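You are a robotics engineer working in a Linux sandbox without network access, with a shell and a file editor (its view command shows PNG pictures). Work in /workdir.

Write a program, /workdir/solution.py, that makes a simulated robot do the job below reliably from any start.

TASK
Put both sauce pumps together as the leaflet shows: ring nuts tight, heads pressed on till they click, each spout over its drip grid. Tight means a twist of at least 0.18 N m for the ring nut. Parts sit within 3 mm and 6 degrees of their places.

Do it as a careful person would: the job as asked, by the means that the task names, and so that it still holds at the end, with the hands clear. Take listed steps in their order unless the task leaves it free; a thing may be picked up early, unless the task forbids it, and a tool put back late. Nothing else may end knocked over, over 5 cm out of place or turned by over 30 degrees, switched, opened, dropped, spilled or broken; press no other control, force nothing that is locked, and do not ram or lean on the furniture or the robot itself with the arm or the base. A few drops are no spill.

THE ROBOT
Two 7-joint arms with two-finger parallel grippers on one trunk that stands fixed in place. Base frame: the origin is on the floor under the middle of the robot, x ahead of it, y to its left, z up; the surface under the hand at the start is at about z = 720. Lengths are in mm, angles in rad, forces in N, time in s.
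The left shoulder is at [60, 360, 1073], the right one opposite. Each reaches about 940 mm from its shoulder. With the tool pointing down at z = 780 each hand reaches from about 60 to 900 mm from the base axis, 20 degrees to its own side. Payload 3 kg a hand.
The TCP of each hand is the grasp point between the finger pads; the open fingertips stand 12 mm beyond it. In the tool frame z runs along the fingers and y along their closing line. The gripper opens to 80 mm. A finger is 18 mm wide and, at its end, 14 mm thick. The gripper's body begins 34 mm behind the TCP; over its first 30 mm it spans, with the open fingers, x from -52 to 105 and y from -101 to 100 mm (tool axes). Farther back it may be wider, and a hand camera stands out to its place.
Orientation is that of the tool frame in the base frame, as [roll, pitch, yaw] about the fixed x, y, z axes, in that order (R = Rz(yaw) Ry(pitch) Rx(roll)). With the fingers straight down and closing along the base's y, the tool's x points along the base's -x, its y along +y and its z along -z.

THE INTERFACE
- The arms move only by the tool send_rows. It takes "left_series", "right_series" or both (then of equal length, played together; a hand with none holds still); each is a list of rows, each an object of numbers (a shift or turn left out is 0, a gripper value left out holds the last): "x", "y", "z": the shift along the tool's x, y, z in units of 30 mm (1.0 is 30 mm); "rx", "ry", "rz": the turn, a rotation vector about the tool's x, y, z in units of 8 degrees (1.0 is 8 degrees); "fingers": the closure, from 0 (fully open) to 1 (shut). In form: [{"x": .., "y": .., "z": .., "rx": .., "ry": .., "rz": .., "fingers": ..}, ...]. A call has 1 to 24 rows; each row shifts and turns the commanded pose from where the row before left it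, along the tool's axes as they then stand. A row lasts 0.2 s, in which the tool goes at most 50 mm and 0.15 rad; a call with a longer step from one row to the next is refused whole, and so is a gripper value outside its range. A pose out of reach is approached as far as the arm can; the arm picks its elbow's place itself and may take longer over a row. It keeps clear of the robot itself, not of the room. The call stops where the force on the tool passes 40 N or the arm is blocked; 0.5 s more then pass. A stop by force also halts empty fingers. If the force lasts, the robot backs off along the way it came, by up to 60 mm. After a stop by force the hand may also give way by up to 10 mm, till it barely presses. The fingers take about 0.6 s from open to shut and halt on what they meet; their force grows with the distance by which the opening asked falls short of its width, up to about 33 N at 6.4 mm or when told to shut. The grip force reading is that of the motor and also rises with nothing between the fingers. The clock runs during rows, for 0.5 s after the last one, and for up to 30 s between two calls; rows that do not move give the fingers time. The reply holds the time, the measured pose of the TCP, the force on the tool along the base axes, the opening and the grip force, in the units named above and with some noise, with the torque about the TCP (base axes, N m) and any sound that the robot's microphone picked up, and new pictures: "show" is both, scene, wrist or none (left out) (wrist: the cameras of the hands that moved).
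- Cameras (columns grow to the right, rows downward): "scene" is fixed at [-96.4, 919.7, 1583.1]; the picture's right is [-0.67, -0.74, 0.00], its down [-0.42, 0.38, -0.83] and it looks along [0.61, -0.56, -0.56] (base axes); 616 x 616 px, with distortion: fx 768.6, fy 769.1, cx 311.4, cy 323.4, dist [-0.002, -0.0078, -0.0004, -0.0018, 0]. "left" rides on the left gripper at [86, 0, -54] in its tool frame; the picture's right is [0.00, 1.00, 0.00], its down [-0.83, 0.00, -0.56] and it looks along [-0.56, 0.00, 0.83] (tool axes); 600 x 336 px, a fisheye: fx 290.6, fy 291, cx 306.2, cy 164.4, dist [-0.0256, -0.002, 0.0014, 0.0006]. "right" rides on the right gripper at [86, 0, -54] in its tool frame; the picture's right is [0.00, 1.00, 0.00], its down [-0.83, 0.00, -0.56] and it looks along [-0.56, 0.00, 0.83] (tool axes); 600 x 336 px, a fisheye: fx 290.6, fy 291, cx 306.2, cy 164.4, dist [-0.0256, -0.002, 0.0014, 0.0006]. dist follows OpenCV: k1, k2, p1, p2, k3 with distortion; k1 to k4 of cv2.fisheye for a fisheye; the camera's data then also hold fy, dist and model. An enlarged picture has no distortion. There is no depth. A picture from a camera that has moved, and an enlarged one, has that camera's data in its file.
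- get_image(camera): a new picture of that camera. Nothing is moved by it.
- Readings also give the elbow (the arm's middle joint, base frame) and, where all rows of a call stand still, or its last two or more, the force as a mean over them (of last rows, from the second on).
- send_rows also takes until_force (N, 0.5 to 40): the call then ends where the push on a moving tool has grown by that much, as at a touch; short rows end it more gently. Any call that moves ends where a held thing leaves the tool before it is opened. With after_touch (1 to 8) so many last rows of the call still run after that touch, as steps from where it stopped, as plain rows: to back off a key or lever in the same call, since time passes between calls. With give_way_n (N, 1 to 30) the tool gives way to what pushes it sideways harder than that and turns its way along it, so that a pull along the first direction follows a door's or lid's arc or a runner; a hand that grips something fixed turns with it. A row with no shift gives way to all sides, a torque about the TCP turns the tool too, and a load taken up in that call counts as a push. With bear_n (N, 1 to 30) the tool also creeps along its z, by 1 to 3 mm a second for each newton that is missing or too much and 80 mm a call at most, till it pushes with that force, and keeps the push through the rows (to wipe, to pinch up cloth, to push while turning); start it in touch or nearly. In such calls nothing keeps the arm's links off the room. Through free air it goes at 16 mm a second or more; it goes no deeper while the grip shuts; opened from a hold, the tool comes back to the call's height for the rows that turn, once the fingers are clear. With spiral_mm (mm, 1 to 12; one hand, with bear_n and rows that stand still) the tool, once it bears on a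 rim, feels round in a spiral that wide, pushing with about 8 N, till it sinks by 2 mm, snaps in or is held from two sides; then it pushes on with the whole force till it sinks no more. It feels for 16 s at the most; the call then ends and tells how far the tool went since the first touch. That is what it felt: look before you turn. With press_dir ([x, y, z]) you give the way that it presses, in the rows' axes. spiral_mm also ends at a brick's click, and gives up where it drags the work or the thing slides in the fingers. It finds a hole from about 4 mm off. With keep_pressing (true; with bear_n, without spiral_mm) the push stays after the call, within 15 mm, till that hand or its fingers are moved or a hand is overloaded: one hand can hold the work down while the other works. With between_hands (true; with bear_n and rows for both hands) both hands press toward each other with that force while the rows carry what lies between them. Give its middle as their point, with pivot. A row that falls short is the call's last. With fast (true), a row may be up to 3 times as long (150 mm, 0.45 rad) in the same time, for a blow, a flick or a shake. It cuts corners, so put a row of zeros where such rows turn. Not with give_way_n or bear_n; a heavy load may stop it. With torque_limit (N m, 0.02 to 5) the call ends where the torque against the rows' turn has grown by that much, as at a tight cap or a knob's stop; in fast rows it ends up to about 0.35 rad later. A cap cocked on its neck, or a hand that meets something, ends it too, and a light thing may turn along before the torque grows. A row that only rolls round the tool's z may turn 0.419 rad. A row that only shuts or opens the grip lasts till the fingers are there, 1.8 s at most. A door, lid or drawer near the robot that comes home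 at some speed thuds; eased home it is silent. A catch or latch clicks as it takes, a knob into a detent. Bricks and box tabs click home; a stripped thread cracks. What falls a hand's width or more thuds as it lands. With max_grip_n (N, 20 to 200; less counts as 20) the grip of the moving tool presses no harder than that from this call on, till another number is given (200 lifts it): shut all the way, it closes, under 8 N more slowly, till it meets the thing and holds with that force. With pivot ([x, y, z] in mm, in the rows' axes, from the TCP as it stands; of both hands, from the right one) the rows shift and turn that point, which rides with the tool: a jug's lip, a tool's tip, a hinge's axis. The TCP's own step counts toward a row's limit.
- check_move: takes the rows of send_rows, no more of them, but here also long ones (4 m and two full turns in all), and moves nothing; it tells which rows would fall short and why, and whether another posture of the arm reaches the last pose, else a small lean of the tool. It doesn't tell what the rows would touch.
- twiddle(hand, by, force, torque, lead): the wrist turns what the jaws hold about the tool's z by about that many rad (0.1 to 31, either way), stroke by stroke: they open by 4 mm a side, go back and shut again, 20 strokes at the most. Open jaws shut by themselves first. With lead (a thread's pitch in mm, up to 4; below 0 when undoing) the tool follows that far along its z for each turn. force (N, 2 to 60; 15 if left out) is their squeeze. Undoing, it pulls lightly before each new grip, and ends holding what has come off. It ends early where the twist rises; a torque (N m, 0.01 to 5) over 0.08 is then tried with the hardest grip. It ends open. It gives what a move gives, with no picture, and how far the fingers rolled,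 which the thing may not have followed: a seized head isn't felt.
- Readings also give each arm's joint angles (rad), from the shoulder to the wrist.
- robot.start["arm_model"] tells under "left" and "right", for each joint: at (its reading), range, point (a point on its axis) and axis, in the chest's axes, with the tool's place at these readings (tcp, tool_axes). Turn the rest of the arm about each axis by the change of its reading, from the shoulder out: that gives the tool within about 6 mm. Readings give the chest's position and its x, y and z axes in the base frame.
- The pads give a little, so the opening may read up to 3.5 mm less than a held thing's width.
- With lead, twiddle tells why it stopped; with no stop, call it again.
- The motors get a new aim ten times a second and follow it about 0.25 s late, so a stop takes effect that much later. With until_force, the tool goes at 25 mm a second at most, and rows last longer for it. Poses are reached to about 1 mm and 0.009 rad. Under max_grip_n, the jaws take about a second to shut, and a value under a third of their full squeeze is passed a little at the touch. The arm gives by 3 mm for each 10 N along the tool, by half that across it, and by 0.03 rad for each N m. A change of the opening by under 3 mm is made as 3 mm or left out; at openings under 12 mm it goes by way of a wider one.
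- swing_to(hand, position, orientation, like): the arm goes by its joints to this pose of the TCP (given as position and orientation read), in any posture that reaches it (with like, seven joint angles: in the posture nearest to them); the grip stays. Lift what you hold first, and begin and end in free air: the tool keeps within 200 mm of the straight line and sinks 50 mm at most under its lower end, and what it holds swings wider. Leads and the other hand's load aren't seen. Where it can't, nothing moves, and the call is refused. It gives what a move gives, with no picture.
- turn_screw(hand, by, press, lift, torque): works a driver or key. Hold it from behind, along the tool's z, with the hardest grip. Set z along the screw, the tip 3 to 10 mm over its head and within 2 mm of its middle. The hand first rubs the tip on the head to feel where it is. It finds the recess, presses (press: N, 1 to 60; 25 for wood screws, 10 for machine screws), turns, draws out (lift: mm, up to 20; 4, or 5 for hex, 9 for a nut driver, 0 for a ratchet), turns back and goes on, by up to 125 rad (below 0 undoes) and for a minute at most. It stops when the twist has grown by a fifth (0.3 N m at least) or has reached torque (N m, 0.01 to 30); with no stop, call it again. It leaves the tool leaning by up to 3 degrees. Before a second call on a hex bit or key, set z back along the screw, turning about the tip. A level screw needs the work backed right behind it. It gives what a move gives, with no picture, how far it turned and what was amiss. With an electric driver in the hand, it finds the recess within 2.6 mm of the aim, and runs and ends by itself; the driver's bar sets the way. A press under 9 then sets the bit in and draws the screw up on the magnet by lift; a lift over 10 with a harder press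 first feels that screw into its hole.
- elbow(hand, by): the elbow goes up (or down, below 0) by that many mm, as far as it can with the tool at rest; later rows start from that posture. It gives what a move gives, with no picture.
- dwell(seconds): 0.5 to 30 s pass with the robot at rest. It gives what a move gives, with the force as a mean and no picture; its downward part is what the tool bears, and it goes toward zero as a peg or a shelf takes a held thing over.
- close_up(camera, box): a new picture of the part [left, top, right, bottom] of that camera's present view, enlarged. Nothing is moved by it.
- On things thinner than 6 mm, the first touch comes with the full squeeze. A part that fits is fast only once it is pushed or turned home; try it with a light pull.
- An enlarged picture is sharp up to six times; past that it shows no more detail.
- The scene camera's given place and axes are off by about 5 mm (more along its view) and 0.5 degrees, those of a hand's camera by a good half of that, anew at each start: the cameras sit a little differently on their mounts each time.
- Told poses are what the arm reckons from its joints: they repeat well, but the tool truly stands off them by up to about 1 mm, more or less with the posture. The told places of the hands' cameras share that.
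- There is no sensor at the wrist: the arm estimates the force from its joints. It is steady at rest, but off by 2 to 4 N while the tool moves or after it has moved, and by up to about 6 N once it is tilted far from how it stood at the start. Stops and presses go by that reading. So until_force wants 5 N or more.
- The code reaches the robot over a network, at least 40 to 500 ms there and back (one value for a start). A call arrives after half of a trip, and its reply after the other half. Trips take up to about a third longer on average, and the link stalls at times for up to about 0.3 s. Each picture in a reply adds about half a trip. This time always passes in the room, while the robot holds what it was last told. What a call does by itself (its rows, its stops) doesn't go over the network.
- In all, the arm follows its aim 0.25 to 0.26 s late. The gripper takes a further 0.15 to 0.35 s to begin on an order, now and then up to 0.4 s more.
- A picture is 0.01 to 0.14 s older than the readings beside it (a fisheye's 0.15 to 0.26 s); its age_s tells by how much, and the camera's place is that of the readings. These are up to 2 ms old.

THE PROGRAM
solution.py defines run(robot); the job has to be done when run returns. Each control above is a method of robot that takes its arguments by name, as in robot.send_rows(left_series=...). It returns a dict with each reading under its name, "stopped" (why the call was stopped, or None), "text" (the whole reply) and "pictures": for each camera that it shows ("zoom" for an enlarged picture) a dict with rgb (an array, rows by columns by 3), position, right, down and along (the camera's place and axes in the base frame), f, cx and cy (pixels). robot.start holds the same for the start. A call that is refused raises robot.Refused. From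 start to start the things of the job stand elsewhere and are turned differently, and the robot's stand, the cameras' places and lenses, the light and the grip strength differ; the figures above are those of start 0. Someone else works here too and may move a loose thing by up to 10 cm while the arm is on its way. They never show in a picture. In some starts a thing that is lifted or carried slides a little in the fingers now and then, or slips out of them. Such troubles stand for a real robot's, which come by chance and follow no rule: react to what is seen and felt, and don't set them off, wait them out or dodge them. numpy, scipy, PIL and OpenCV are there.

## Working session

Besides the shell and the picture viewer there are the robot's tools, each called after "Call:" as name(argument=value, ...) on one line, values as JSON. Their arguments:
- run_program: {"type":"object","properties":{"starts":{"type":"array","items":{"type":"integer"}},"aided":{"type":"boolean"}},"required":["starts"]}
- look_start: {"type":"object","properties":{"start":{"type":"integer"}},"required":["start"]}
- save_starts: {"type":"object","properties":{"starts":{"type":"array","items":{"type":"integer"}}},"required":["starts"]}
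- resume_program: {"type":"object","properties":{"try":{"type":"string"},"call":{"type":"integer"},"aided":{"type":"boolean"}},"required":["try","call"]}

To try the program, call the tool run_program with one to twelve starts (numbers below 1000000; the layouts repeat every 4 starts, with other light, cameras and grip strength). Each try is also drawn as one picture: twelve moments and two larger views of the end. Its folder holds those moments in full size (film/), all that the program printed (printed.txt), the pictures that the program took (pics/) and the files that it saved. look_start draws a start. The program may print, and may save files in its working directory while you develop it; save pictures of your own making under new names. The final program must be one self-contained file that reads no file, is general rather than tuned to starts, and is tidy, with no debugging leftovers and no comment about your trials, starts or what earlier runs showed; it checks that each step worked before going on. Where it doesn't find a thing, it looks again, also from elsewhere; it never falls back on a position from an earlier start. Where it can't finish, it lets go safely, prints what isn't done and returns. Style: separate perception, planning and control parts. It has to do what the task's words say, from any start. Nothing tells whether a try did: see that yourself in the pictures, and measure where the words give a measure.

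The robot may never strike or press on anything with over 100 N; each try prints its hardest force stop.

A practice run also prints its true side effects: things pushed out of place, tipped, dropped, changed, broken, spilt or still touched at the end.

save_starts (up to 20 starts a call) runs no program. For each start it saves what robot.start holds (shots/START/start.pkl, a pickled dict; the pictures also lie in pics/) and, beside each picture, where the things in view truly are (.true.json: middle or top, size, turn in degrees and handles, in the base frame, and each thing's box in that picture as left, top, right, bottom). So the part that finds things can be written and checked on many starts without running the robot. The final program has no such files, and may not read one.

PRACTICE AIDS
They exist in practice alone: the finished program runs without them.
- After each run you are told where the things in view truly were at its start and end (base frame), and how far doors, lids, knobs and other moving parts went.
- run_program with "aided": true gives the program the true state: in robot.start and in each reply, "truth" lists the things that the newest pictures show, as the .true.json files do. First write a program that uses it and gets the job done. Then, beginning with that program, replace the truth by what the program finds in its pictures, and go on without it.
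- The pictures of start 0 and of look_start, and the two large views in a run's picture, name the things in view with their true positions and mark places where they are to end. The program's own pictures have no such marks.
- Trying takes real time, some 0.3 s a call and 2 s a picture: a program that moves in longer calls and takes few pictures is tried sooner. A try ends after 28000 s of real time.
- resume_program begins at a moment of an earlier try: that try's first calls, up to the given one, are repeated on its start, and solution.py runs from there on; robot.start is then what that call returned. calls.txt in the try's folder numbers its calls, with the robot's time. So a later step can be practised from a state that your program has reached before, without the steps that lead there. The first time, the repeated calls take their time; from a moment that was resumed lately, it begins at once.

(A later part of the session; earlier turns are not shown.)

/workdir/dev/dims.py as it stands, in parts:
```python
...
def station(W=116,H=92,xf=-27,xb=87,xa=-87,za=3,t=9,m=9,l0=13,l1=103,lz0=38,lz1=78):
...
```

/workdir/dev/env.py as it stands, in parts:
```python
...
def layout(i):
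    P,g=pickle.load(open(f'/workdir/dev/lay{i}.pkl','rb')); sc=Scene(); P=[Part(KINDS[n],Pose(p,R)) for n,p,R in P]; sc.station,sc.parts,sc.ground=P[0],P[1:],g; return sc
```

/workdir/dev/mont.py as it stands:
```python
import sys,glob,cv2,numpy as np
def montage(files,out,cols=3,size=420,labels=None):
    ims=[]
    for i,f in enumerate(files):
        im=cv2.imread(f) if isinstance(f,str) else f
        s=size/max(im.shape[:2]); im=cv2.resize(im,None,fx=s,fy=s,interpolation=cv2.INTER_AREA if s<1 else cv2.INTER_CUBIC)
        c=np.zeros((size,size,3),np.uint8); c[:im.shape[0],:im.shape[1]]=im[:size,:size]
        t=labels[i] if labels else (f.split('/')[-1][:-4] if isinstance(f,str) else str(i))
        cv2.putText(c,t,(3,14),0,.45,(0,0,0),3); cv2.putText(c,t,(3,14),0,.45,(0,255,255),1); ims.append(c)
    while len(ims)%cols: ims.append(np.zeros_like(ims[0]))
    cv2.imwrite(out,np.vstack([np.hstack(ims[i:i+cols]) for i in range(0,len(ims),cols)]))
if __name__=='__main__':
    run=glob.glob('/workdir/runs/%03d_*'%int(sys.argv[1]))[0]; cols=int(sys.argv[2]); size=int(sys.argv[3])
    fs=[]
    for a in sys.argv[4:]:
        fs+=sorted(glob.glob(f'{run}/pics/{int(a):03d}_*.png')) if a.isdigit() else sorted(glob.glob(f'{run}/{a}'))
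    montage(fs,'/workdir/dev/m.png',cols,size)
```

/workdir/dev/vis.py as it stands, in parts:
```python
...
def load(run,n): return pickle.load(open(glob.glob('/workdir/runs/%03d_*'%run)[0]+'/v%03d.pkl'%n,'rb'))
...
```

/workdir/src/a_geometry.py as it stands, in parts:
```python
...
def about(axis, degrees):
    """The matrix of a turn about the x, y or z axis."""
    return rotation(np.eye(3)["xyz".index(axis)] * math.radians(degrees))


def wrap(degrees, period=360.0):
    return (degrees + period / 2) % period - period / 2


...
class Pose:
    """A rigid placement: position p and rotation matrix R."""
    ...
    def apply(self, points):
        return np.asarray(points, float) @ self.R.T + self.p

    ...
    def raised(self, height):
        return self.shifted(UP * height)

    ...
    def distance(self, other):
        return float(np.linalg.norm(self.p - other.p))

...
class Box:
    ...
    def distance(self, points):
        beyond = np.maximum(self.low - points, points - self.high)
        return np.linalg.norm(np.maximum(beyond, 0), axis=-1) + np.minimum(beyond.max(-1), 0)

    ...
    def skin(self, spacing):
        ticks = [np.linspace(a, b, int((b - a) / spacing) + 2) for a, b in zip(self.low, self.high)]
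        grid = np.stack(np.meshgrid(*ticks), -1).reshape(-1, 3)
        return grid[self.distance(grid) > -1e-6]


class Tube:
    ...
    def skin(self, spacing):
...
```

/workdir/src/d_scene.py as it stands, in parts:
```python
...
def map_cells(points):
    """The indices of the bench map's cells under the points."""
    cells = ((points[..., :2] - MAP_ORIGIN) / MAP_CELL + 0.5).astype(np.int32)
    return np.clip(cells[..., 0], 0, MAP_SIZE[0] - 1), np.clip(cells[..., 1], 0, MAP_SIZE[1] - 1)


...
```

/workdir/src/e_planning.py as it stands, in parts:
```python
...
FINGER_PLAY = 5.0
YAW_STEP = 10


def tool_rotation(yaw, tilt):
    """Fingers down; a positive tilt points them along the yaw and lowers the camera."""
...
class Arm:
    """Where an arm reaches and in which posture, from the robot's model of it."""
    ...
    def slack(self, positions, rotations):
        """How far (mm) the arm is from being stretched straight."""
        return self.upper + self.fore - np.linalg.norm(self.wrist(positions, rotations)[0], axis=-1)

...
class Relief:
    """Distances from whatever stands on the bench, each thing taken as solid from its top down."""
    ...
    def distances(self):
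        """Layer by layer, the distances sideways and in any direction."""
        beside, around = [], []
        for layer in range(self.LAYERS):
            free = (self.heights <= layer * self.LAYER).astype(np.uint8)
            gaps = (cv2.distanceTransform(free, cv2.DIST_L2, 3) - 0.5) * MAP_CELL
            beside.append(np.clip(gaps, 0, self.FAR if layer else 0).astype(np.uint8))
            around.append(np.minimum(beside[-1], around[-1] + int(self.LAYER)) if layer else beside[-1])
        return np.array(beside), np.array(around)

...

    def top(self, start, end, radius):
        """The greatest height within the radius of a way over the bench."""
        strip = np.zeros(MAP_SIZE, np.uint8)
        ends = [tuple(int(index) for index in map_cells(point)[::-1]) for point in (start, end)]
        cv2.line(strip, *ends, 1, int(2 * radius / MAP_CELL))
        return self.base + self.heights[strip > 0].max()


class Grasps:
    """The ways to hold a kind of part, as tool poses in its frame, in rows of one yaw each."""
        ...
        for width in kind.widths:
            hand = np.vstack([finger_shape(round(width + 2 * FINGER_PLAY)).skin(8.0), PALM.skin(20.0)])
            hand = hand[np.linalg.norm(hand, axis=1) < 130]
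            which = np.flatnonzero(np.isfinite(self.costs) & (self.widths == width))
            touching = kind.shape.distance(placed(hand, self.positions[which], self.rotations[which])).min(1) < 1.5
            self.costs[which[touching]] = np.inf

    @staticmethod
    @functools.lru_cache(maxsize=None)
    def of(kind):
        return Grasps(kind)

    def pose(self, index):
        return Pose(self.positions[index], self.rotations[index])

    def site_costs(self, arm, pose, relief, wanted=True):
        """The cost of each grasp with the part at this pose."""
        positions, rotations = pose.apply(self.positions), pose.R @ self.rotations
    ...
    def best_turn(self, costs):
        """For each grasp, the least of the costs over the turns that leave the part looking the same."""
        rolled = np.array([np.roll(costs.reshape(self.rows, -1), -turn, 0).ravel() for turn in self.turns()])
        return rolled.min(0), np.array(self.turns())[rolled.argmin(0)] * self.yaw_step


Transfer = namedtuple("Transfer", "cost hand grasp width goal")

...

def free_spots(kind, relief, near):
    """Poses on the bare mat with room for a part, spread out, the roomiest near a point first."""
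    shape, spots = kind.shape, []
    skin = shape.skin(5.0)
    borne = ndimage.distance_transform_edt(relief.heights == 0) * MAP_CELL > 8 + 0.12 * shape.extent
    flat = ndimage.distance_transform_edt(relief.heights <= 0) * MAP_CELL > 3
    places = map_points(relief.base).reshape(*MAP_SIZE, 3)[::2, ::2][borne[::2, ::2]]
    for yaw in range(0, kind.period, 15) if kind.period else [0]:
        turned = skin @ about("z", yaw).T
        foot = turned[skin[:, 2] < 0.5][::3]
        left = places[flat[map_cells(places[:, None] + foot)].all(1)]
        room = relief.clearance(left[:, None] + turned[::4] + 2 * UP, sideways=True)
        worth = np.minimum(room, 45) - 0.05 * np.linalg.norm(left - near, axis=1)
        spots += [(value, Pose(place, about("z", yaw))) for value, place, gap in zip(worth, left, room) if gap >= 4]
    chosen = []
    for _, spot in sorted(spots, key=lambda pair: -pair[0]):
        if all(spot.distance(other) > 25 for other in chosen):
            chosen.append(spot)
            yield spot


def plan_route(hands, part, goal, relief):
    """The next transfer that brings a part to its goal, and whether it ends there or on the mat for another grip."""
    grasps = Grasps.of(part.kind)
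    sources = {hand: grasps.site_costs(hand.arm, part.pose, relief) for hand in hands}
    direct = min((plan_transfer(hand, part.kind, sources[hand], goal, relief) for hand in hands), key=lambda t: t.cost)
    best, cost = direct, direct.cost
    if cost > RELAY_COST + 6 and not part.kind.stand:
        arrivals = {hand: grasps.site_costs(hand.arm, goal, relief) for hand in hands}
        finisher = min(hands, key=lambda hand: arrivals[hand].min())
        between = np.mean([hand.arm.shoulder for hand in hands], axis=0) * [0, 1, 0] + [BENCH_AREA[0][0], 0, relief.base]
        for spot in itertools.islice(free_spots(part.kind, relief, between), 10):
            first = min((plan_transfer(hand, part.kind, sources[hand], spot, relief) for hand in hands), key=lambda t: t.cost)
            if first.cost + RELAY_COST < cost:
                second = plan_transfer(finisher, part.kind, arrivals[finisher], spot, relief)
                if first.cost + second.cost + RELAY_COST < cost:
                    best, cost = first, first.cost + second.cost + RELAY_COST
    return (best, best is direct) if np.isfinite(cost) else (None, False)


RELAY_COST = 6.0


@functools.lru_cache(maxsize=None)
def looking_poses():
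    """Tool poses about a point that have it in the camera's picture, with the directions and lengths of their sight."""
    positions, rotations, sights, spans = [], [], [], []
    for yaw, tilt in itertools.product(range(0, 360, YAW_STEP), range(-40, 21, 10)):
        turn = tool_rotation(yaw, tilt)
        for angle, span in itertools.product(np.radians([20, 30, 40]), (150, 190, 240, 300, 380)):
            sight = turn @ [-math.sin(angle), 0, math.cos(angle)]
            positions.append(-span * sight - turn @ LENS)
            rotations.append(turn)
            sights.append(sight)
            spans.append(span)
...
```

```bash
cd /workdir/src; python3 - <<'E'
s=open('e_planning.py').read()
a=s.index('Transfer = namedtuple'); b=s.index('def free_spots')
s=s[:a]+'''Transfer = namedtuple("Transfer", "cost hand part grasp width goal")


def plan_transfer(hand, part, source_costs, goal, relief, care=1.0):
    """The best way for a hand to take a part to a goal, given what each grasp costs where it starts."""
    grasps = Grasps.of(part.kind)
    goal_costs = grasps.site_costs(hand.arm, goal, relief, np.isfinite(grasps.best_turn(source_costs)[0]))
    goal_costs, turns = grasps.best_turn(goal_costs)
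    costs = source_costs + care * goal_costs + grasps.costs
    best = int(costs.argmin())
    return Transfer(costs[best], hand, part, grasps.pose(best), grasps.widths[best], goal @ Pose(R=about("z", turns[best])))


def cheapest(transfers):
    return min(transfers, key=lambda transfer: transfer.cost)


def route_cost(route):
    return sum(transfer.cost for transfer in route) + TRANSFER_COST * (len(route) - 1)


'''+s[b:]
s=s.replace('''def free_spots(kind, relief, near):
    """Poses on the bare mat with room for a part, spread out, the roomiest near a point first."""
    shape, spots = kind.shape, []
''','''def free_spots(kind, relief, count):
    """Poses on the bare mat with room for a part, spread out; roomy ones between the arms come first."""
    shape, spots, near = kind.shape, [], np.array([BENCH_AREA[0][0], 0, relief.base])
''')
a=s.index('    chosen = []'); b=s.index('@functools.lru_cache(maxsize=None)\ndef looking_poses')
s=s[:a]+'''    chosen = []
    for _, spot in sorted(spots, key=lambda pair: -pair[0]):
        if len(chosen) < count and all(spot.distance(other) > 25 for other in chosen):
            chosen.append(spot)
    return chosen


def plan_route(hands, part, goal, relief):
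    """The transfers that take a part to its goal: one, or two with a new grip on the mat between them."""
    grasps = Grasps.of(part.kind)
    sources = {hand: grasps.site_costs(hand.arm, part.pose, relief) for hand in hands}
    route = [cheapest(plan_transfer(hand, part, sources[hand], goal, relief, FITTING_CARE) for hand in hands)]
    arrivals = {hand: FITTING_CARE * grasps.site_costs(hand.arm, goal, relief) for hand in hands}
    finisher = min(hands, key=lambda hand: arrivals[hand].min())
    least = min((costs + grasps.costs).min() for costs in sources.values()) + (arrivals[finisher] + grasps.costs).min()
    if least + TRANSFER_COST + 1 < route_cost(route) and not part.kind.stand:
        for spot in free_spots(part.kind, relief, 12):
            first = cheapest(plan_transfer(hand, part, sources[hand], spot, relief) for hand in hands)
            if first.cost + TRANSFER_COST < route_cost(route):
                second = plan_transfer(finisher, part, arrivals[finisher], spot, relief)
                route = min(route, [first, second], key=route_cost)
    return route


def plan_aside(hands, scene, neighbour, route):
    """A transfer that sets a part down out of the way of a route."""
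    grasps, relief = Grasps.of(neighbour.kind), Relief(scene, neighbour)
    mover, top = route[0].part, neighbour.pose.apply(neighbour.shape.skin(10.0))[:, 2].max()
    for transfer in route:
        relief.reserve(transfer.goal.apply(mover.shape.skin(5.0)))
        for pose in (mover.pose, transfer.goal):
            hand = (pose @ transfer.grasp).apply(PALM.skin(11.0))
            relief.reserve(hand[hand[:, 2] < top + 15])
    sources = {hand: grasps.site_costs(hand.arm, neighbour.pose, relief) for hand in hands}
    return min((plan_transfer(hand, neighbour, sources[hand], spot, relief)
                for spot in free_spots(neighbour.kind, relief, 6) for hand in hands), key=lambda t: t.cost, default=None)


def plan_move(hands, scene, part, goal, passed=()):
    """The transfers that take a part to its goal, after any that sets a hindering neighbour aside.

    passed are fitted parts that the hand need not avoid. The list is empty if there is no way."""
    route = plan_route(hands, part, goal, Relief(scene, part, *passed))
    if route_cost(route) > 4 * TRANSFER_COST:
        loose = [other for other in scene.parts if other is not part and not other.fitted and not other.kind.stand]
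        loose.sort(key=lambda other: min(other.pose.distance(part.pose), other.pose.distance(goal)))
        for neighbour in loose[:5]:
            freed = plan_route(hands, part, goal, Relief(scene, part, neighbour, *passed))
            if route_cost(freed) + TRANSFER_COST + 1 < route_cost(route):
                aside = plan_aside(hands, scene, neighbour, freed)
                route = min(route, [aside] + freed, key=route_cost) if aside else route
    return route if np.isfinite(route_cost(route)) else []


'''+s[b:]
s=s.replace("YAW_STEP = 10\n","YAW_STEP = 10\nTRANSFER_COST = 4.0\nFITTING_CARE = 1.5\n")
s=s.replace('''    def top(self, start''','''    def reserve(self, points):
        """Marks the mat under and round the points as taken."""
        taken = np.zeros(MAP_SIZE, bool)
        taken[map_cells(points)] = True
        self.heights[ndimage.binary_dilation(taken, iterations=6) & (self.heights <= 0)] = 0.5

    def top(self, start''')
s=s.replace("free = (self.heights <= layer * self.LAYER).astype(np.uint8)","free = (self.heights <= layer * self.LAYER).astype(np.uint8)")
open('e_planning.py','w').write(s)
E
cd ../dev; cat > t7.py <<'E'
from env import *
class H:
    def __init__(s,st,side): s.arm=Arm(st,side); s.side=side
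for L in [int(a) for a in sys.argv[1:]]:
    sc=layout(L); st=pickle.load(open(f'/workdir/shots/{L}/start.pkl','rb')); hands=[H(st,'left'),H(st,'right')]
    steps=[(GRID,SEAT_X,11),(LID,29,85),(BARREL,29,36),(BALL,29,131),(SPRING,29,99),(PLUNGERS,29,96),(NUT,29,106),(COLLAR,29,132),(HEADS,29,155)]
    for K,x,z in steps[:5]:
        for side,tint in ((1,'red'),(-1,'yellow')):
            kind=K[tint] if isinstance(K,dict) else K
            goal=sc.station.pose@Pose((x,side*58,z),about('z',180 if K is HEADS else 0))
            part=max([p for p in sc.parts if p.kind is kind and not p.fitted],key=lambda p:side*p.pose.p[1])
            for n in range(4):
                t=time.time(); ex=[p for p in sc.parts if p.fitted and p.kind in PLUNGERS.values() and np.linalg.norm((p.pose.p-goal.p)[:2])<9]
                route=plan_move(hands,sc,part,goal,ex)
                if not route: print(L,kind.name,'NO PLAN'); break
                T=route[0]; fin=len(route)==1
                a,b=T.part.pose@T.grasp,T.goal@T.grasp
                tilt=np.degrees(np.arcsin(-T.grasp.R[2,0]))
                if not(fin and T.cost<2 and n==0): print(L,T.part.kind.name[-6:],T.hand.side[0],'c%.1f/%.1f'%(T.cost,route_cost(route)),'tilt %.0f off %.0f'%(tilt,np.linalg.norm(T.grasp.p[:2])),'yaw %.0f %.0f'%(wrap(a.yaw+180),wrap(b.yaw+180)),'slack %.0f %.0f'%tuple(T.hand.arm.slack(q.p,q.R) for q in (a,b)),'' if fin else 'SPOT %s'%T.goal.p[:2].round(),'%.1fs'%(time.time()-t))
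                T.part.pose=T.goal
                if fin: break
            part.pose=goal; part.fitted=True
            if K in(BALL,SPRING): part.pose=goal.raised(45-z)
E
python3 t7.py 0 1 > o1.txt & python3 t7.py 2 3 > o2.txt; wait; cat o1.txt o2.txt
```

```text
0 p grid l c3.6/3.6 tilt 25 off 10 yaw 1 3 slack 298 208  0.7s
0 p grid l c3.4/3.4 tilt -20 off 0 yaw -71 -177 slack 96 153  0.4s
0 barrel r c0.6/14.4 tilt 15 off 0 yaw 10 40 slack 38 206 SPOT [588.  12.] 13.6s
0 lid r c9.8/9.8 tilt 35 off 7 yaw 45 53 slack 11 17  0.5s
1 p grid l c3.2/3.2 tilt 30 off 5 yaw -11 -4 slack 275 188  0.4s
1 p grid l c3.7/3.7 tilt -15 off 5 yaw 3 176 slack 122 143  0.4s
1 lid r c7.2/11.8 tilt 30 off 0 yaw 48 15 slack 16 13 SPOT [612. 284.] 1.4s
1 lid l c0.7/0.7 tilt 10 off 0 yaw -5 6 slack 264 53  0.9s
1 barrel l c8.1/8.1 tilt 50 off 7 yaw 20 -4 slack 11 151  0.4s
1 barrel r c0.8/5.3 tilt 20 off 0 yaw 10 40 slack 39 202 SPOT [592.  36.] 2.8s
1 barrel l c0.5/0.5 tilt 10 off 0 yaw -30 -34 slack 215 55  0.8s
1 spring r c0.3/4.7 tilt 5 off 0 yaw 10 40 slack 56 135 SPOT [592.  64.] 3.8s
1 spring l c0.5/0.5 tilt 10 off 0 yaw -30 -14 slack 219 57  0.9s
2 p grid l c3.3/3.3 tilt 30 off 5 yaw -1 -14 slack 315 147  0.7s
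2 p grid l c3.8/3.8 tilt 25 off 10 yaw 1 -14 slack 230 148  0.4s
2 lid l c3.4/3.4 tilt 25 off 0 yaw -34 -44 slack 18 54  1.1s
2 barrel r c1.6/19.3 tilt 30 off 0 yaw 10 20 slack 31 311 SPOT [ 596. -164.] 4.9s
2 lid r c8.7/13.7 tilt -45 off 7 yaw -164 -70 slack 14 98 SPOT [632.  64.] 1.7s
2 lid l c1.0/1.0 tilt 15 off 0 yaw -30 -44 slack 193 40  0.7s
2 spring l c5.5/5.5 tilt 35 off 7 yaw -30 -14 slack 14 98  0.7s
2 spring r c0.2/4.9 tilt 5 off 0 yaw 10 40 slack 76 144 SPOT [596.  44.] 3.8s
2 spring l c0.7/0.7 tilt 15 off 0 yaw -30 -14 slack 219 48  0.7s
3 p grid l c3.3/3.3 tilt 30 off 5 yaw 26 -6 slack 268 160  0.4s
3 p grid l c4.0/4.0 tilt -15 off 5 yaw -83 174 slack 139 118  0.3s
3 lid l c5.2/5.2 tilt 20 off 0 yaw 41 -46 slack 17 56  0.4s
3 barrel r c0.8/19.5 tilt 20 off 0 yaw 20 20 slack 38 242 SPOT [ 652. -168.] 4.9s
3 lid r c9.8/14.7 tilt -45 off 7 yaw -152 145 slack 12 137 SPOT [600.  44.] 1.5s
3 lid l c0.9/0.9 tilt 15 off 0 yaw -15 -36 slack 209 41  0.7s
3 spring r c0.4/4.9 tilt 5 off 0 yaw 20 40 slack 48 166 SPOT [588.  16.] 4.2s
3 spring l c0.6/0.6 tilt 15 off 0 yaw -30 -6 slack 211 58  0.8s
3 spring l c4.2/4.2 tilt 40 off 4 yaw -30 -6 slack 16 102  0.6s
```

```bash
cd /workdir && ls -la src dev && wc -l src/*.py && cat src/a_geometry.py src/b_models.py
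```

```text
dev:
total 9564
drwxr-xr-x 2 agent agent    4096 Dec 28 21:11 .
drwxr-xr-x 8 agent agent    4096 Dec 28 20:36 ..
-rw-r--r-- 1 agent agent    1139 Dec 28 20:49 col.py
-rw-r--r-- 1 agent agent    7137 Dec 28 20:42 dims.py
-rw-r--r-- 1 agent agent    1578 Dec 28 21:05 env.py
-rw-r--r-- 1 agent agent    1578 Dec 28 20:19 ex1.py
-rw-r--r-- 1 agent agent    1544 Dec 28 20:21 ex2.py
-rw-r--r-- 1 agent agent    1185 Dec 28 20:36 ex3.py
-rw-r--r-- 1 agent agent    1629 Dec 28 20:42 ex4.py
-rw-r--r-- 1 agent agent    1208 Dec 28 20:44 ex5.py
-rw-r--r-- 1 agent agent    7528 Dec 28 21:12 g0.png
-rw-r--r-- 1 agent agent    7106 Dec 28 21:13 g1.png
-rw-r--r-- 1 agent agent    8006 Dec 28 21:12 g2.png
-rw-r--r-- 1 agent agent    7375 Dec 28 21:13 g3.png
-rw-r--r-- 1 agent agent 1888161 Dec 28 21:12 lay0.pkl
-rw-r--r-- 1 agent agent 1888161 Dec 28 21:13 lay1.pkl
-rw-r--r-- 1 agent agent 1888161 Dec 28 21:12 lay2.pkl
-rw-r--r-- 1 agent agent 1888161 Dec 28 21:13 lay3.pkl
-rw-r--r-- 1 agent agent    3834 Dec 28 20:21 lib0.py
-rw-r--r-- 1 agent agent   49907 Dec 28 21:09 m.png
-rw-r--r-- 1 agent agent 2025682 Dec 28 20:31 m2.png
-rw-r--r-- 1 agent agent     278 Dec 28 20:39 m8.pkl
-rw-r--r-- 1 agent agent    1077 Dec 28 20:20 mont.py
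-rw-r--r-- 1 agent agent     252 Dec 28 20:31 mv.py
-rw-r--r-- 1 agent agent     885 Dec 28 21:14 o1.txt
-rw-r--r-- 1 agent agent    1671 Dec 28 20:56 o10.txt
-rw-r--r-- 1 agent agent    1648 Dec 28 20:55 o17.txt
-rw-r--r-- 1 agent agent    1244 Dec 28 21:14 o2.txt
-rw-r--r-- 1 agent agent    1650 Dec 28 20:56 o3.txt
-rw-r--r-- 1 agent agent    1696 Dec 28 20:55 o8.txt
-rw-r--r-- 1 agent agent    1007 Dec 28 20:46 ortho.py
-rw-r--r-- 1 agent agent     959 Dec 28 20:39 t1.py
-rw-r--r-- 1 agent agent     828 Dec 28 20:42 t2.py
-rw-r--r-- 1 agent agent     914 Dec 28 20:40 t3.py
-rw-r--r-- 1 agent agent    1366 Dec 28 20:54 t4.py
-rw-r--r-- 1 agent agent    1036 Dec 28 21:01 t5.py
-rw-r--r-- 1 agent agent     526 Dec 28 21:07 t6.py
-rw-r--r-- 1 agent agent    1730 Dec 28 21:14 t7.py
-rw-r--r-- 1 agent agent     952 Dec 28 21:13 t8.py
-rw-r--r-- 1 agent agent    1479 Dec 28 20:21 vis.py

src:
total 72
drwxr-xr-x 2 agent agent  4096 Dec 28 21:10 .
drwxr-xr-x 8 agent agent  4096 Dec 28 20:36 ..
-rw-r--r-- 1 agent agent 10116 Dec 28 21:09 a_geometry.py
-rw-r--r-- 1 agent agent  7414 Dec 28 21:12 b_models.py
-rw-r--r-- 1 agent agent 11824 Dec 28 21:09 c_vision.py
-rw-r--r-- 1 agent agent 11353 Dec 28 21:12 d_scene.py
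-rw-r--r-- 1 agent agent 16472 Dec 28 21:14 e_planning.py
  255 src/a_geometry.py
  146 src/b_models.py
  223 src/c_vision.py
  224 src/d_scene.py
  296 src/e_planning.py
 1144 total
import functools
import itertools
import math
from collections import namedtuple
from dataclasses import dataclass

import cv2
import numpy as np
from scipy import ndimage
from scipy.spatial.transform import Rotation

# ======================================================================================
# GEOMETRY
# ======================================================================================

UP = np.array([0.0, 0.0, 1.0])


def unit(vector):
    return vector / (np.sqrt(np.einsum("...i,...i", vector, vector))[..., None] + 1e-12)


def rotation(vector):
    """The matrix of a rotation vector (rad)."""
    return Rotation.from_rotvec(vector).as_matrix()


def rotation_vector(matrix):
    return Rotation.from_matrix(matrix).as_rotvec()


def about(axis, degrees):
    """The matrix of a turn about the x, y or z axis."""
    return rotation(np.eye(3)["xyz".index(axis)] * math.radians(degrees))


def wrap(degrees, period=360.0):
    return (degrees + period / 2) % period - period / 2


def swing(source, target):
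    """The smallest rotation that takes one direction to another."""
    axis = np.cross(source, target)
    return rotation(unit(axis) * math.atan2(np.linalg.norm(axis), np.dot(source, target)))


class Pose:
    """A rigid placement: position p and rotation matrix R."""

    def __init__(self, p=(0, 0, 0), R=None):
        self.p = np.array(p, float)
        self.R = np.eye(3) if R is None else np.array(R, float)

    def __matmul__(self, other):
        return Pose(self.p + self.R @ other.p, self.R @ other.R)

    def inverse(self):
        return Pose(-self.R.T @ self.p, self.R.T)

    def apply(self, points):
        return np.asarray(points, float) @ self.R.T + self.p

    def local(self, points):
        return (np.asarray(points, float) - self.p) @ self.R

    def shifted(self, shift):
        return Pose(self.p + shift, self.R)

    def raised(self, height):
        return self.shifted(UP * height)

    def turned(self, matrix, pivot):
        return Pose(pivot + matrix @ (self.p - pivot), matrix @ self.R)

    def towards(self, other, share):
        turn = rotation_vector(self.R.T @ other.R)
        return Pose(self.p + share * (other.p - self.p), self.R @ rotation(share * turn))

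    def distance(self, other):
        return float(np.linalg.norm(self.p - other.p))

    def angle(self, other):
        return math.degrees(np.linalg.norm(rotation_vector(self.R.T @ other.R)))

    @property
    def axis(self):
        return self.R[:, 2]

    @property
    def yaw(self):
        return math.degrees(math.atan2(self.R[1, 0], self.R[0, 0]))

    @property
    def lean(self):
        return math.degrees(math.acos(np.clip(self.R[2, 2], -1, 1)))


class Box:
    """A solid block, given by its spans along x, y and z."""

    def __init__(self, x, y, z):
        self.low, self.high = np.sort(np.array([x, y, z], float), axis=1).T

    def distance(self, points):
        beyond = np.maximum(self.low - points, points - self.high)
        return np.linalg.norm(np.maximum(beyond, 0), axis=-1) + np.minimum(beyond.max(-1), 0)

    def blocks(self, points, rays):
        """Whether the rays from the points pass through the solid."""
        rays = np.where(np.abs(rays) < 1e-9, 1e-9, rays)
        a, b = (self.low + 0.1 - points) / rays, (self.high - 0.1 - points) / rays
        return np.maximum(a, b).min(-1) > np.maximum(np.minimum(a, b).max(-1), 0) + 0.1

    def skin(self, spacing):
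        ticks = [np.linspace(a, b, int((b - a) / spacing) + 2) for a, b in zip(self.low, self.high)]
        grid = np.stack(np.meshgrid(*ticks), -1).reshape(-1, 3)
        return grid[self.distance(grid) > -1e-6]


class Tube:
    """A solid or bored cylinder along z."""

    def __init__(self, radius, z, bore=0.0):
        self.radius, self.z, self.bore = radius, z, bore

    def distance(self, points):
        side = np.hypot(points[..., 0], points[..., 1]) - self.radius
        end = np.maximum(self.z[0] - points[..., 2], points[..., 2] - self.z[1])
        return np.hypot(np.maximum(side, 0), np.maximum(end, 0)) + np.minimum(np.maximum(side, end), 0)

    def blocks(self, points, rays):
        climb = np.where(np.abs(rays[:, 2]) < 1e-9, 1e-9, rays[:, 2])
        a, b = (self.z[0] + 0.1 - points[:, 2]) / climb, (self.z[1] - 0.1 - points[:, 2]) / climb
        first, last = np.maximum(np.minimum(a, b), 0), np.maximum(a, b)
        offset, flat = points[:, :2], rays[:, :2]
        speed = (flat ** 2).sum(1) + 1e-12
        nearest = -(offset * flat).sum(1) / speed
        miss = (offset ** 2).sum(1) - nearest ** 2 * speed

        def within(radius):
            half = np.sqrt(np.maximum(radius ** 2 - miss, 0) / speed)
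            return np.maximum(np.minimum(last, nearest + half) - np.maximum(first, nearest - half), 0)

        return within(self.radius - 0.1) - within(self.bore + 0.1 if self.bore else 0) > 0.1

    def skin(self, spacing):
        heights = np.linspace(*self.z, int((self.z[1] - self.z[0]) / spacing) + 2)
        hoops = [(self.radius, z) for z in heights]
        hoops += [(r, z) for z in self.z for r in np.arange(self.bore, self.radius - 1, spacing)]
        points = []
        for radius, z in hoops:
            count = int(2 * math.pi * radius / spacing) + (6 if radius else 1)
            angles = np.arange(count) * 2 * math.pi / count
            points.append(np.c_[radius * np.cos(angles), radius * np.sin(angles), np.full(count, z)])
        return np.vstack(points)


def along_line(start, end, spacing, weight):
    """Rows of a point, a tangent and a weight."""
    length = math.dist(start, end)
    count = max(int(length / spacing), 1)
    rows = np.empty((count, 7))
    rows[:, :3] = start + (np.arange(count)[:, None] + 0.5) / count * (end - start)
    rows[:, 3:6], rows[:, 6] = (end - start) / length, weight
    return rows


def along_ring(centre, radius, u, v, spacing, weight):
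    count = max(int(2 * math.pi * radius / spacing), 12)
    angles = np.arange(count)[:, None] * 2 * math.pi / count
    cos, sin = np.cos(angles), np.sin(angles)
    return np.hstack([centre + radius * (cos * u + sin * v), cos * v - sin * u, np.full((count, 1), weight)])


class Shape:
    """A rigid body: the solids that it fills and the edges that a camera sees of it."""

    def __init__(self, solids):
        self.solids = solids
        self.rings, self.walls, self.lines, self.spheres, self.wires = [], [], [], [], []
        self._skins, self._fixed_edges = {}, {}
        corners = self.skin(10.0)
        self.middle = (corners.min(0) + corners.max(0)) / 2
        self.extent = float(np.linalg.norm(corners - self.middle, axis=1).max())

    def ring(self, radius, z, weight=1.0):
        self.rings.append((z * UP, radius, weight))
        return self

    def wall(self, radius, z, weight=1.0):
        self.walls.append((radius, z, weight))
        return self

    def line(self, start, end, weight=1.0):
        self.lines.append((np.array(start, float), np.array(end, float), weight))
        return self

    def loop(self, corners, weight=1.0):
        for start, end in zip(corners, corners[1:] + corners[:1]):
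            self.line(start, end, weight)
        return self

    def rectangle(self, x, y, z, weight=1.0):
        return self.loop([(x[0], y[0], z), (x[1], y[0], z), (x[1], y[1], z), (x[0], y[1], z)], weight)

    def sphere(self, radius, z):
        self.spheres.append((z * UP, radius))
        return self

    def wire(self, radius, z, thickness):
        self.wires.append((z * UP, radius, thickness))
        return self

    def distance(self, points):
        return np.min([solid.distance(points) for solid in self.solids], axis=0)

    def blocks(self, points, eye):
        """Which of the points the body hides from the eye."""
        rays, offset = unit(eye - points), self.middle - eye
        if offset @ offset - ((rays @ offset) ** 2).max() > self.extent ** 2:
            return np.zeros(len(points), bool)
        return np.any([solid.blocks(points, rays) for solid in self.solids], axis=0)

    def skin(self, spacing=5.0):
        """Points on the body's outer surface."""
        if spacing not in self._skins:
            points = np.vstack([solid.skin(spacing) for solid in self.solids])
            self._skins[spacing] = points[self.distance(points) > -0.3]
        return self._skins[spacing]

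    def edges(self, eye, spacing):
        """Points, tangents and weights of the edges, with the outlines as they fall for this eye."""
        spacing = 1.25 ** round(math.log(spacing, 1.25))
        if spacing not in self._fixed_edges:
            pieces = [along_ring(centre, radius, *np.eye(3)[:2], spacing, weight) for centre, radius, weight in self.rings]
            pieces += [along_line(start, end, spacing, weight) for start, end, weight in self.lines]
            self._fixed_edges[spacing] = [np.vstack(pieces)] if pieces else []
        pieces = list(self._fixed_edges[spacing])
        for radius, z, weight in self.walls:
            spread = math.acos(min(radius / (math.hypot(*eye[:2]) + 1e-9), 1))
            for angle in math.atan2(eye[1], eye[0]) + np.array([-spread, spread]):
                foot = radius * np.array([math.cos(angle), math.sin(angle), 0])
                pieces.append(along_line(foot + z[0] * UP, foot + z[1] * UP, spacing, weight))
        for centre, radius in self.spheres:
            sight, share = unit(eye - centre), radius / np.linalg.norm(eye - centre)
            u = unit(np.cross(sight, [0.1, 1.0, 0.2]))
            pieces.append(along_ring(centre + sight * radius * share, radius * math.sqrt(1 - share ** 2),
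                                     u, np.cross(sight, u), spacing, 1.0))
        for centre, radius, thickness in self.wires:
            core = along_ring(centre, radius, *np.eye(3)[:2], spacing, 1.0)
            across = np.zeros_like(core)
            across[:, :3] = unit(np.cross(core[:, 3:6], eye - core[:, :3])) * thickness / 2
            pieces += [core + across, core - across]
        edges = np.vstack(pieces)
        return edges[:, :3], edges[:, 3:6], edges[:, 6]


# ======================================================================================
# MODELS: the station, the parts and the hand. Each part's frame is under its middle.
# ======================================================================================

WELL_X, WELL_Y, STATION_TOP = 29.0, 58.0, 92.0
SEAT_X, APRON_TOP = -58.0, 8.0
LABEL_X, LABEL_Z = -29.2, 60.3


def station_shape():
    front, back, apron, half, wall = -29, 87, -87, 116, 9
    walls = [((front, front + wall), (-half, half)), ((back - wall, back), (-half, half)),
             ((front, back), (-wall, wall)), ((front, back), (half - wall, half)), ((front, back), (wall - half, -half))]
    shape = Shape([Box(x, y, (0, STATION_TOP)) for x, y in walls] + [Box((apron, back), (-half, half), (0, APRON_TOP))])
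    shape.rectangle((front, back), (-half, half), STATION_TOP)
    shape.line((apron, -half, APRON_TOP), (apron, half, APRON_TOP), 0.5)
    for side in (-1, 1):
        shape.solids.append(Box((SEAT_X - 24, SEAT_X + 24), side * WELL_Y + np.array([-29, 29]), (APRON_TOP, 14)))
        shape.rectangle((front + wall, back - wall), (side * wall, side * (half - wall)), STATION_TOP)
        shape.line((apron, side * half, APRON_TOP), (front, side * half, APRON_TOP), 0.5)
        shape.line((front, side * half, APRON_TOP), (front, side * half, STATION_TOP))
        shape.loop([(LABEL_X, side * WELL_Y + y, LABEL_Z + z) for y, z in ((-45, -20), (45, -20), (45, 20), (-45, 20))])
    return shape


def grid_shape():
    shape = Shape([Box((-20, 20), (-25, 25), (0, 15))]).rectangle((-20, 20), (-25, 25), 0.3)
    for x, y in itertools.product((-20, 20), (-25, 25)):
        shape.line((x, y, 0), (x, y, 15), 0.5).line((0, y, 15), (x, y, 15), 1.5)
    for x, y in itertools.product((-20, 20), np.linspace(-23.05, 23.05, 8)):
        shape.line((x, y - 1.95, 15), (x, y + 1.95, 15))
    return shape


def lid_shape():
    shape = Shape([Box((-55, 55), (-55, 55), (7, 10)), Box((-48, 48), (-48, 48), (0, 7)),
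                   Tube(20.6, (10, 29.5), 16.5), Tube(20.6, (29.5, 31), 18)])
    shape.rectangle((-55, 55), (-55, 55), 10).rectangle((-55, 55), (-55, 55), 7, 0.5)
    return shape.ring(20.6, 31, 0.5).ring(18, 31, 0.5).ring(16.5, 29.5).ring(20.6, 10, 0.5).wall(20.6, (10, 19), 0.5)


def barrel_shape():
    shape = Shape([Tube(14.7, (0, 1.3)), Tube(16, (1.3, 80), 12.85), Tube(19.5, (80, 90.5), 12.85),
                   Tube(18.5, (90.5, 92), 14.35)])
    shape.ring(16, 1.3).wall(16, (1.3, 80)).ring(19.5, 80).wall(19.5, (80, 91))
    return shape.ring(19.5, 91).ring(18.5, 92, 0.5).ring(14.35, 92, 0.5).ring(12.85, 90.5)


def ball_shape():
    return Shape([Tube(5.6, (2.4, 13.6))]).sphere(7.9, 8)


def spring_shape():
    shape = Shape([Tube(11.7, (0, 47), 10.2), Tube(10.1, (47, 50), 10)]).wall(11.75, (3, 46))
    for z in range(8, 44, 5):
        shape.ring(11.75, z, 0.15)
    return shape.wire(11, 48.7, 1.9).ring(11.8, 0.7)


def plunger_shape():
    shape = Shape([Tube(12.5, (0, 11.5)), Tube(6, (11.5, 76.5)), Tube(4.5, (76.5, 78))])
    shape.ring(12.5, 0.4).ring(12.5, 11.5).wall(12.5, (0.4, 11.5)).ring(6, 11.5, 0.5).wall(6, (11.5, 76.5))
    return shape.ring(6, 76.5).ring(4.5, 78, 0.5)


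def nut_shape():
    shape = Shape([Tube(26, (0, 24.5), 6.45), Tube(24.5, (24.5, 26), 7.55)]).ring(26, 0).wall(26, (0, 24.5))
    return shape.ring(26, 24.5).ring(24.5, 26, 0.5).ring(7.55, 26).ring(6.45, 24.9)


def collar_shape():
    shape = Shape([Tube(11, (0, 10.8), 6.35), Tube(10.8, (10.8, 12), 7.55)]).ring(11, 0.3).wall(11, (0.3, 11.7))
    return shape.ring(11, 11.8).ring(7.55, 12, 0.5).ring(6.35, 10.8)


def head_shape():
    shape = Shape([Tube(19, (0, 24.5)), Tube(17.5, (24.5, 26)), Box((0, 92), (-6, 6), (10, 20))])
    shape.ring(19, 0).wall(19, (0, 24.5)).ring(19, 24.5, 0.5).ring(17.5, 26, 0.5)
    return shape.rectangle((0, 92), (-6, 6), 19.5).rectangle((0, 92), (-6, 6), 10.5)


def cross_of(x, y, z):
    return (x, 0, z), (-x, 0, z), (0, y, z), (0, -y, z)


@dataclass(eq=False)
class Kind:
    name: str
    shape: Shape
    tint: str           # its colour
    core: tuple         # points of it that show that colour from all sides
    period: int = 0     # the turn (degrees) after which it looks the same; 0 if it is round
    stand: float = 0    # how high above the mat it waits
    sure: float = 0.48  # the match of its edges above which it counts as seen
    floor: float = 0    # how far down on it the fingertips reach
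    widths: tuple = ()  # what the fingers span along its y and, if it has flat sides, along its x


SAUCE_TINTS = ("red", "yellow")
STATION = Kind("station", station_shape(), "sauce", period=360,
               core=tuple((LABEL_X, y, LABEL_Z + z) for y in (-92, 92, -24, 24) for z in (13, -13)))
GRID = Kind("drip grid", grid_shape(), "dark", cross_of(13, 17, 8), period=180, floor=4.5, widths=(50, 40))
LID = Kind("lid", lid_shape(), "dark", tuple(itertools.product((-44, 44, 0), (-44, 44), [9])), period=90,
           floor=12, widths=(41.2,))
BARREL = Kind("barrel", barrel_shape(), "not mat", (*cross_of(14, 14, 84), *cross_of(11, 11, 12)), floor=81.5, widths=(39,))
BALL = Kind("ball", ball_shape(), "blue", ((0, 0, 8),), stand=7, floor=0.5, widths=(16,))
SPRING = Kind("spring", spring_shape(), "busy", ((0, 0, 25), (0, 0, 10), (0, 0, 40)), sure=0.35, floor=32, widths=(24,))
NUT = Kind("ring nut", nut_shape(), "dark", cross_of(18, 18, 13), sure=0.55, floor=12, widths=(52,))
COLLAR = Kind("portion collar", collar_shape(), "light", cross_of(9, 9, 11), sure=0.55, floor=2.5, widths=(22,))
PLUNGERS = {tint: Kind(tint + " plunger", plunger_shape(), tint, ((0, 0, 6), (0, 0, 40), (0, 0, 70)), floor=54, widths=(12,))
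            for tint in SAUCE_TINTS}
HEADS = {tint: Kind(tint + " head", head_shape(), tint, ((80, 0, 15), (45, 0, 15), *cross_of(13, 13, 13)), period=360,
                    floor=5, widths=(38,)) for tint in SAUCE_TINTS}
INVENTORY = [(LID, 2), (BARREL, 2), (NUT, 2), (GRID, 2)] + [(kind, 1) for kind in (*HEADS.values(), *PLUNGERS.values())]
INVENTORY += [(BALL, 2), (COLLAR, 2), (SPRING, 2)]
TALLEST_PART = 92.0

FINGERTIP, FINGER_HALF_WIDTH, FULL_OPENING = 12.0, 9.0, 80.0
LENS = np.array([86.0, 0.0, -54.0])


@functools.lru_cache(maxsize=None)
def finger_shape(opening):
    """Both fingers in the tool's frame."""
    inner, across = opening / 2, (-FINGER_HALF_WIDTH, FINGER_HALF_WIDTH)
    return Shape([box for side in (-1, 1) for box in (
        Box(across, (side * inner, side * (inner + 15)), (-9, FINGERTIP)),
        Box((-10.5, 10.5), (side * (inner + 3), side * (inner + 27)), (-34, -9)))])


def pad_shape(opening):
    """The edges of the finger pads that their own camera sees best."""
    shape = Shape([Box((-1, 1), (-1, 1), (20, 22))])
    for side in (-1, 1):
        inner, outer, back, rim = side * (opening / 2 + np.array([2.5, 7.0, 5.9, 9.2]))
        shape.line((9, rim, -6), (9, rim, 6)).line((8, back, -9), (-6, back, -9))
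        shape.line((9, inner, 8), (9, outer, 8)).line((-9, inner, -6.6), (-9, outer, -6.6))
    return shape


PALM = Shape([Box((-18, 18), (-102, 102), (-50, -34)), Box((-25, 25), (-102, 102), (-75, -50)),
              Box((-32, 32), (-102, 102), (-105, -75)),
              Box((-52, -30), (-16, 16), (-85, -45)), Box((28, 80), (-12, 12), (-100, -70)),
              Box((74, 112), (-14, 14), (-84, -58)), Box((82, 101), (-14, 14), (-58, -47)), Tube(48, (-200, -105))])
```

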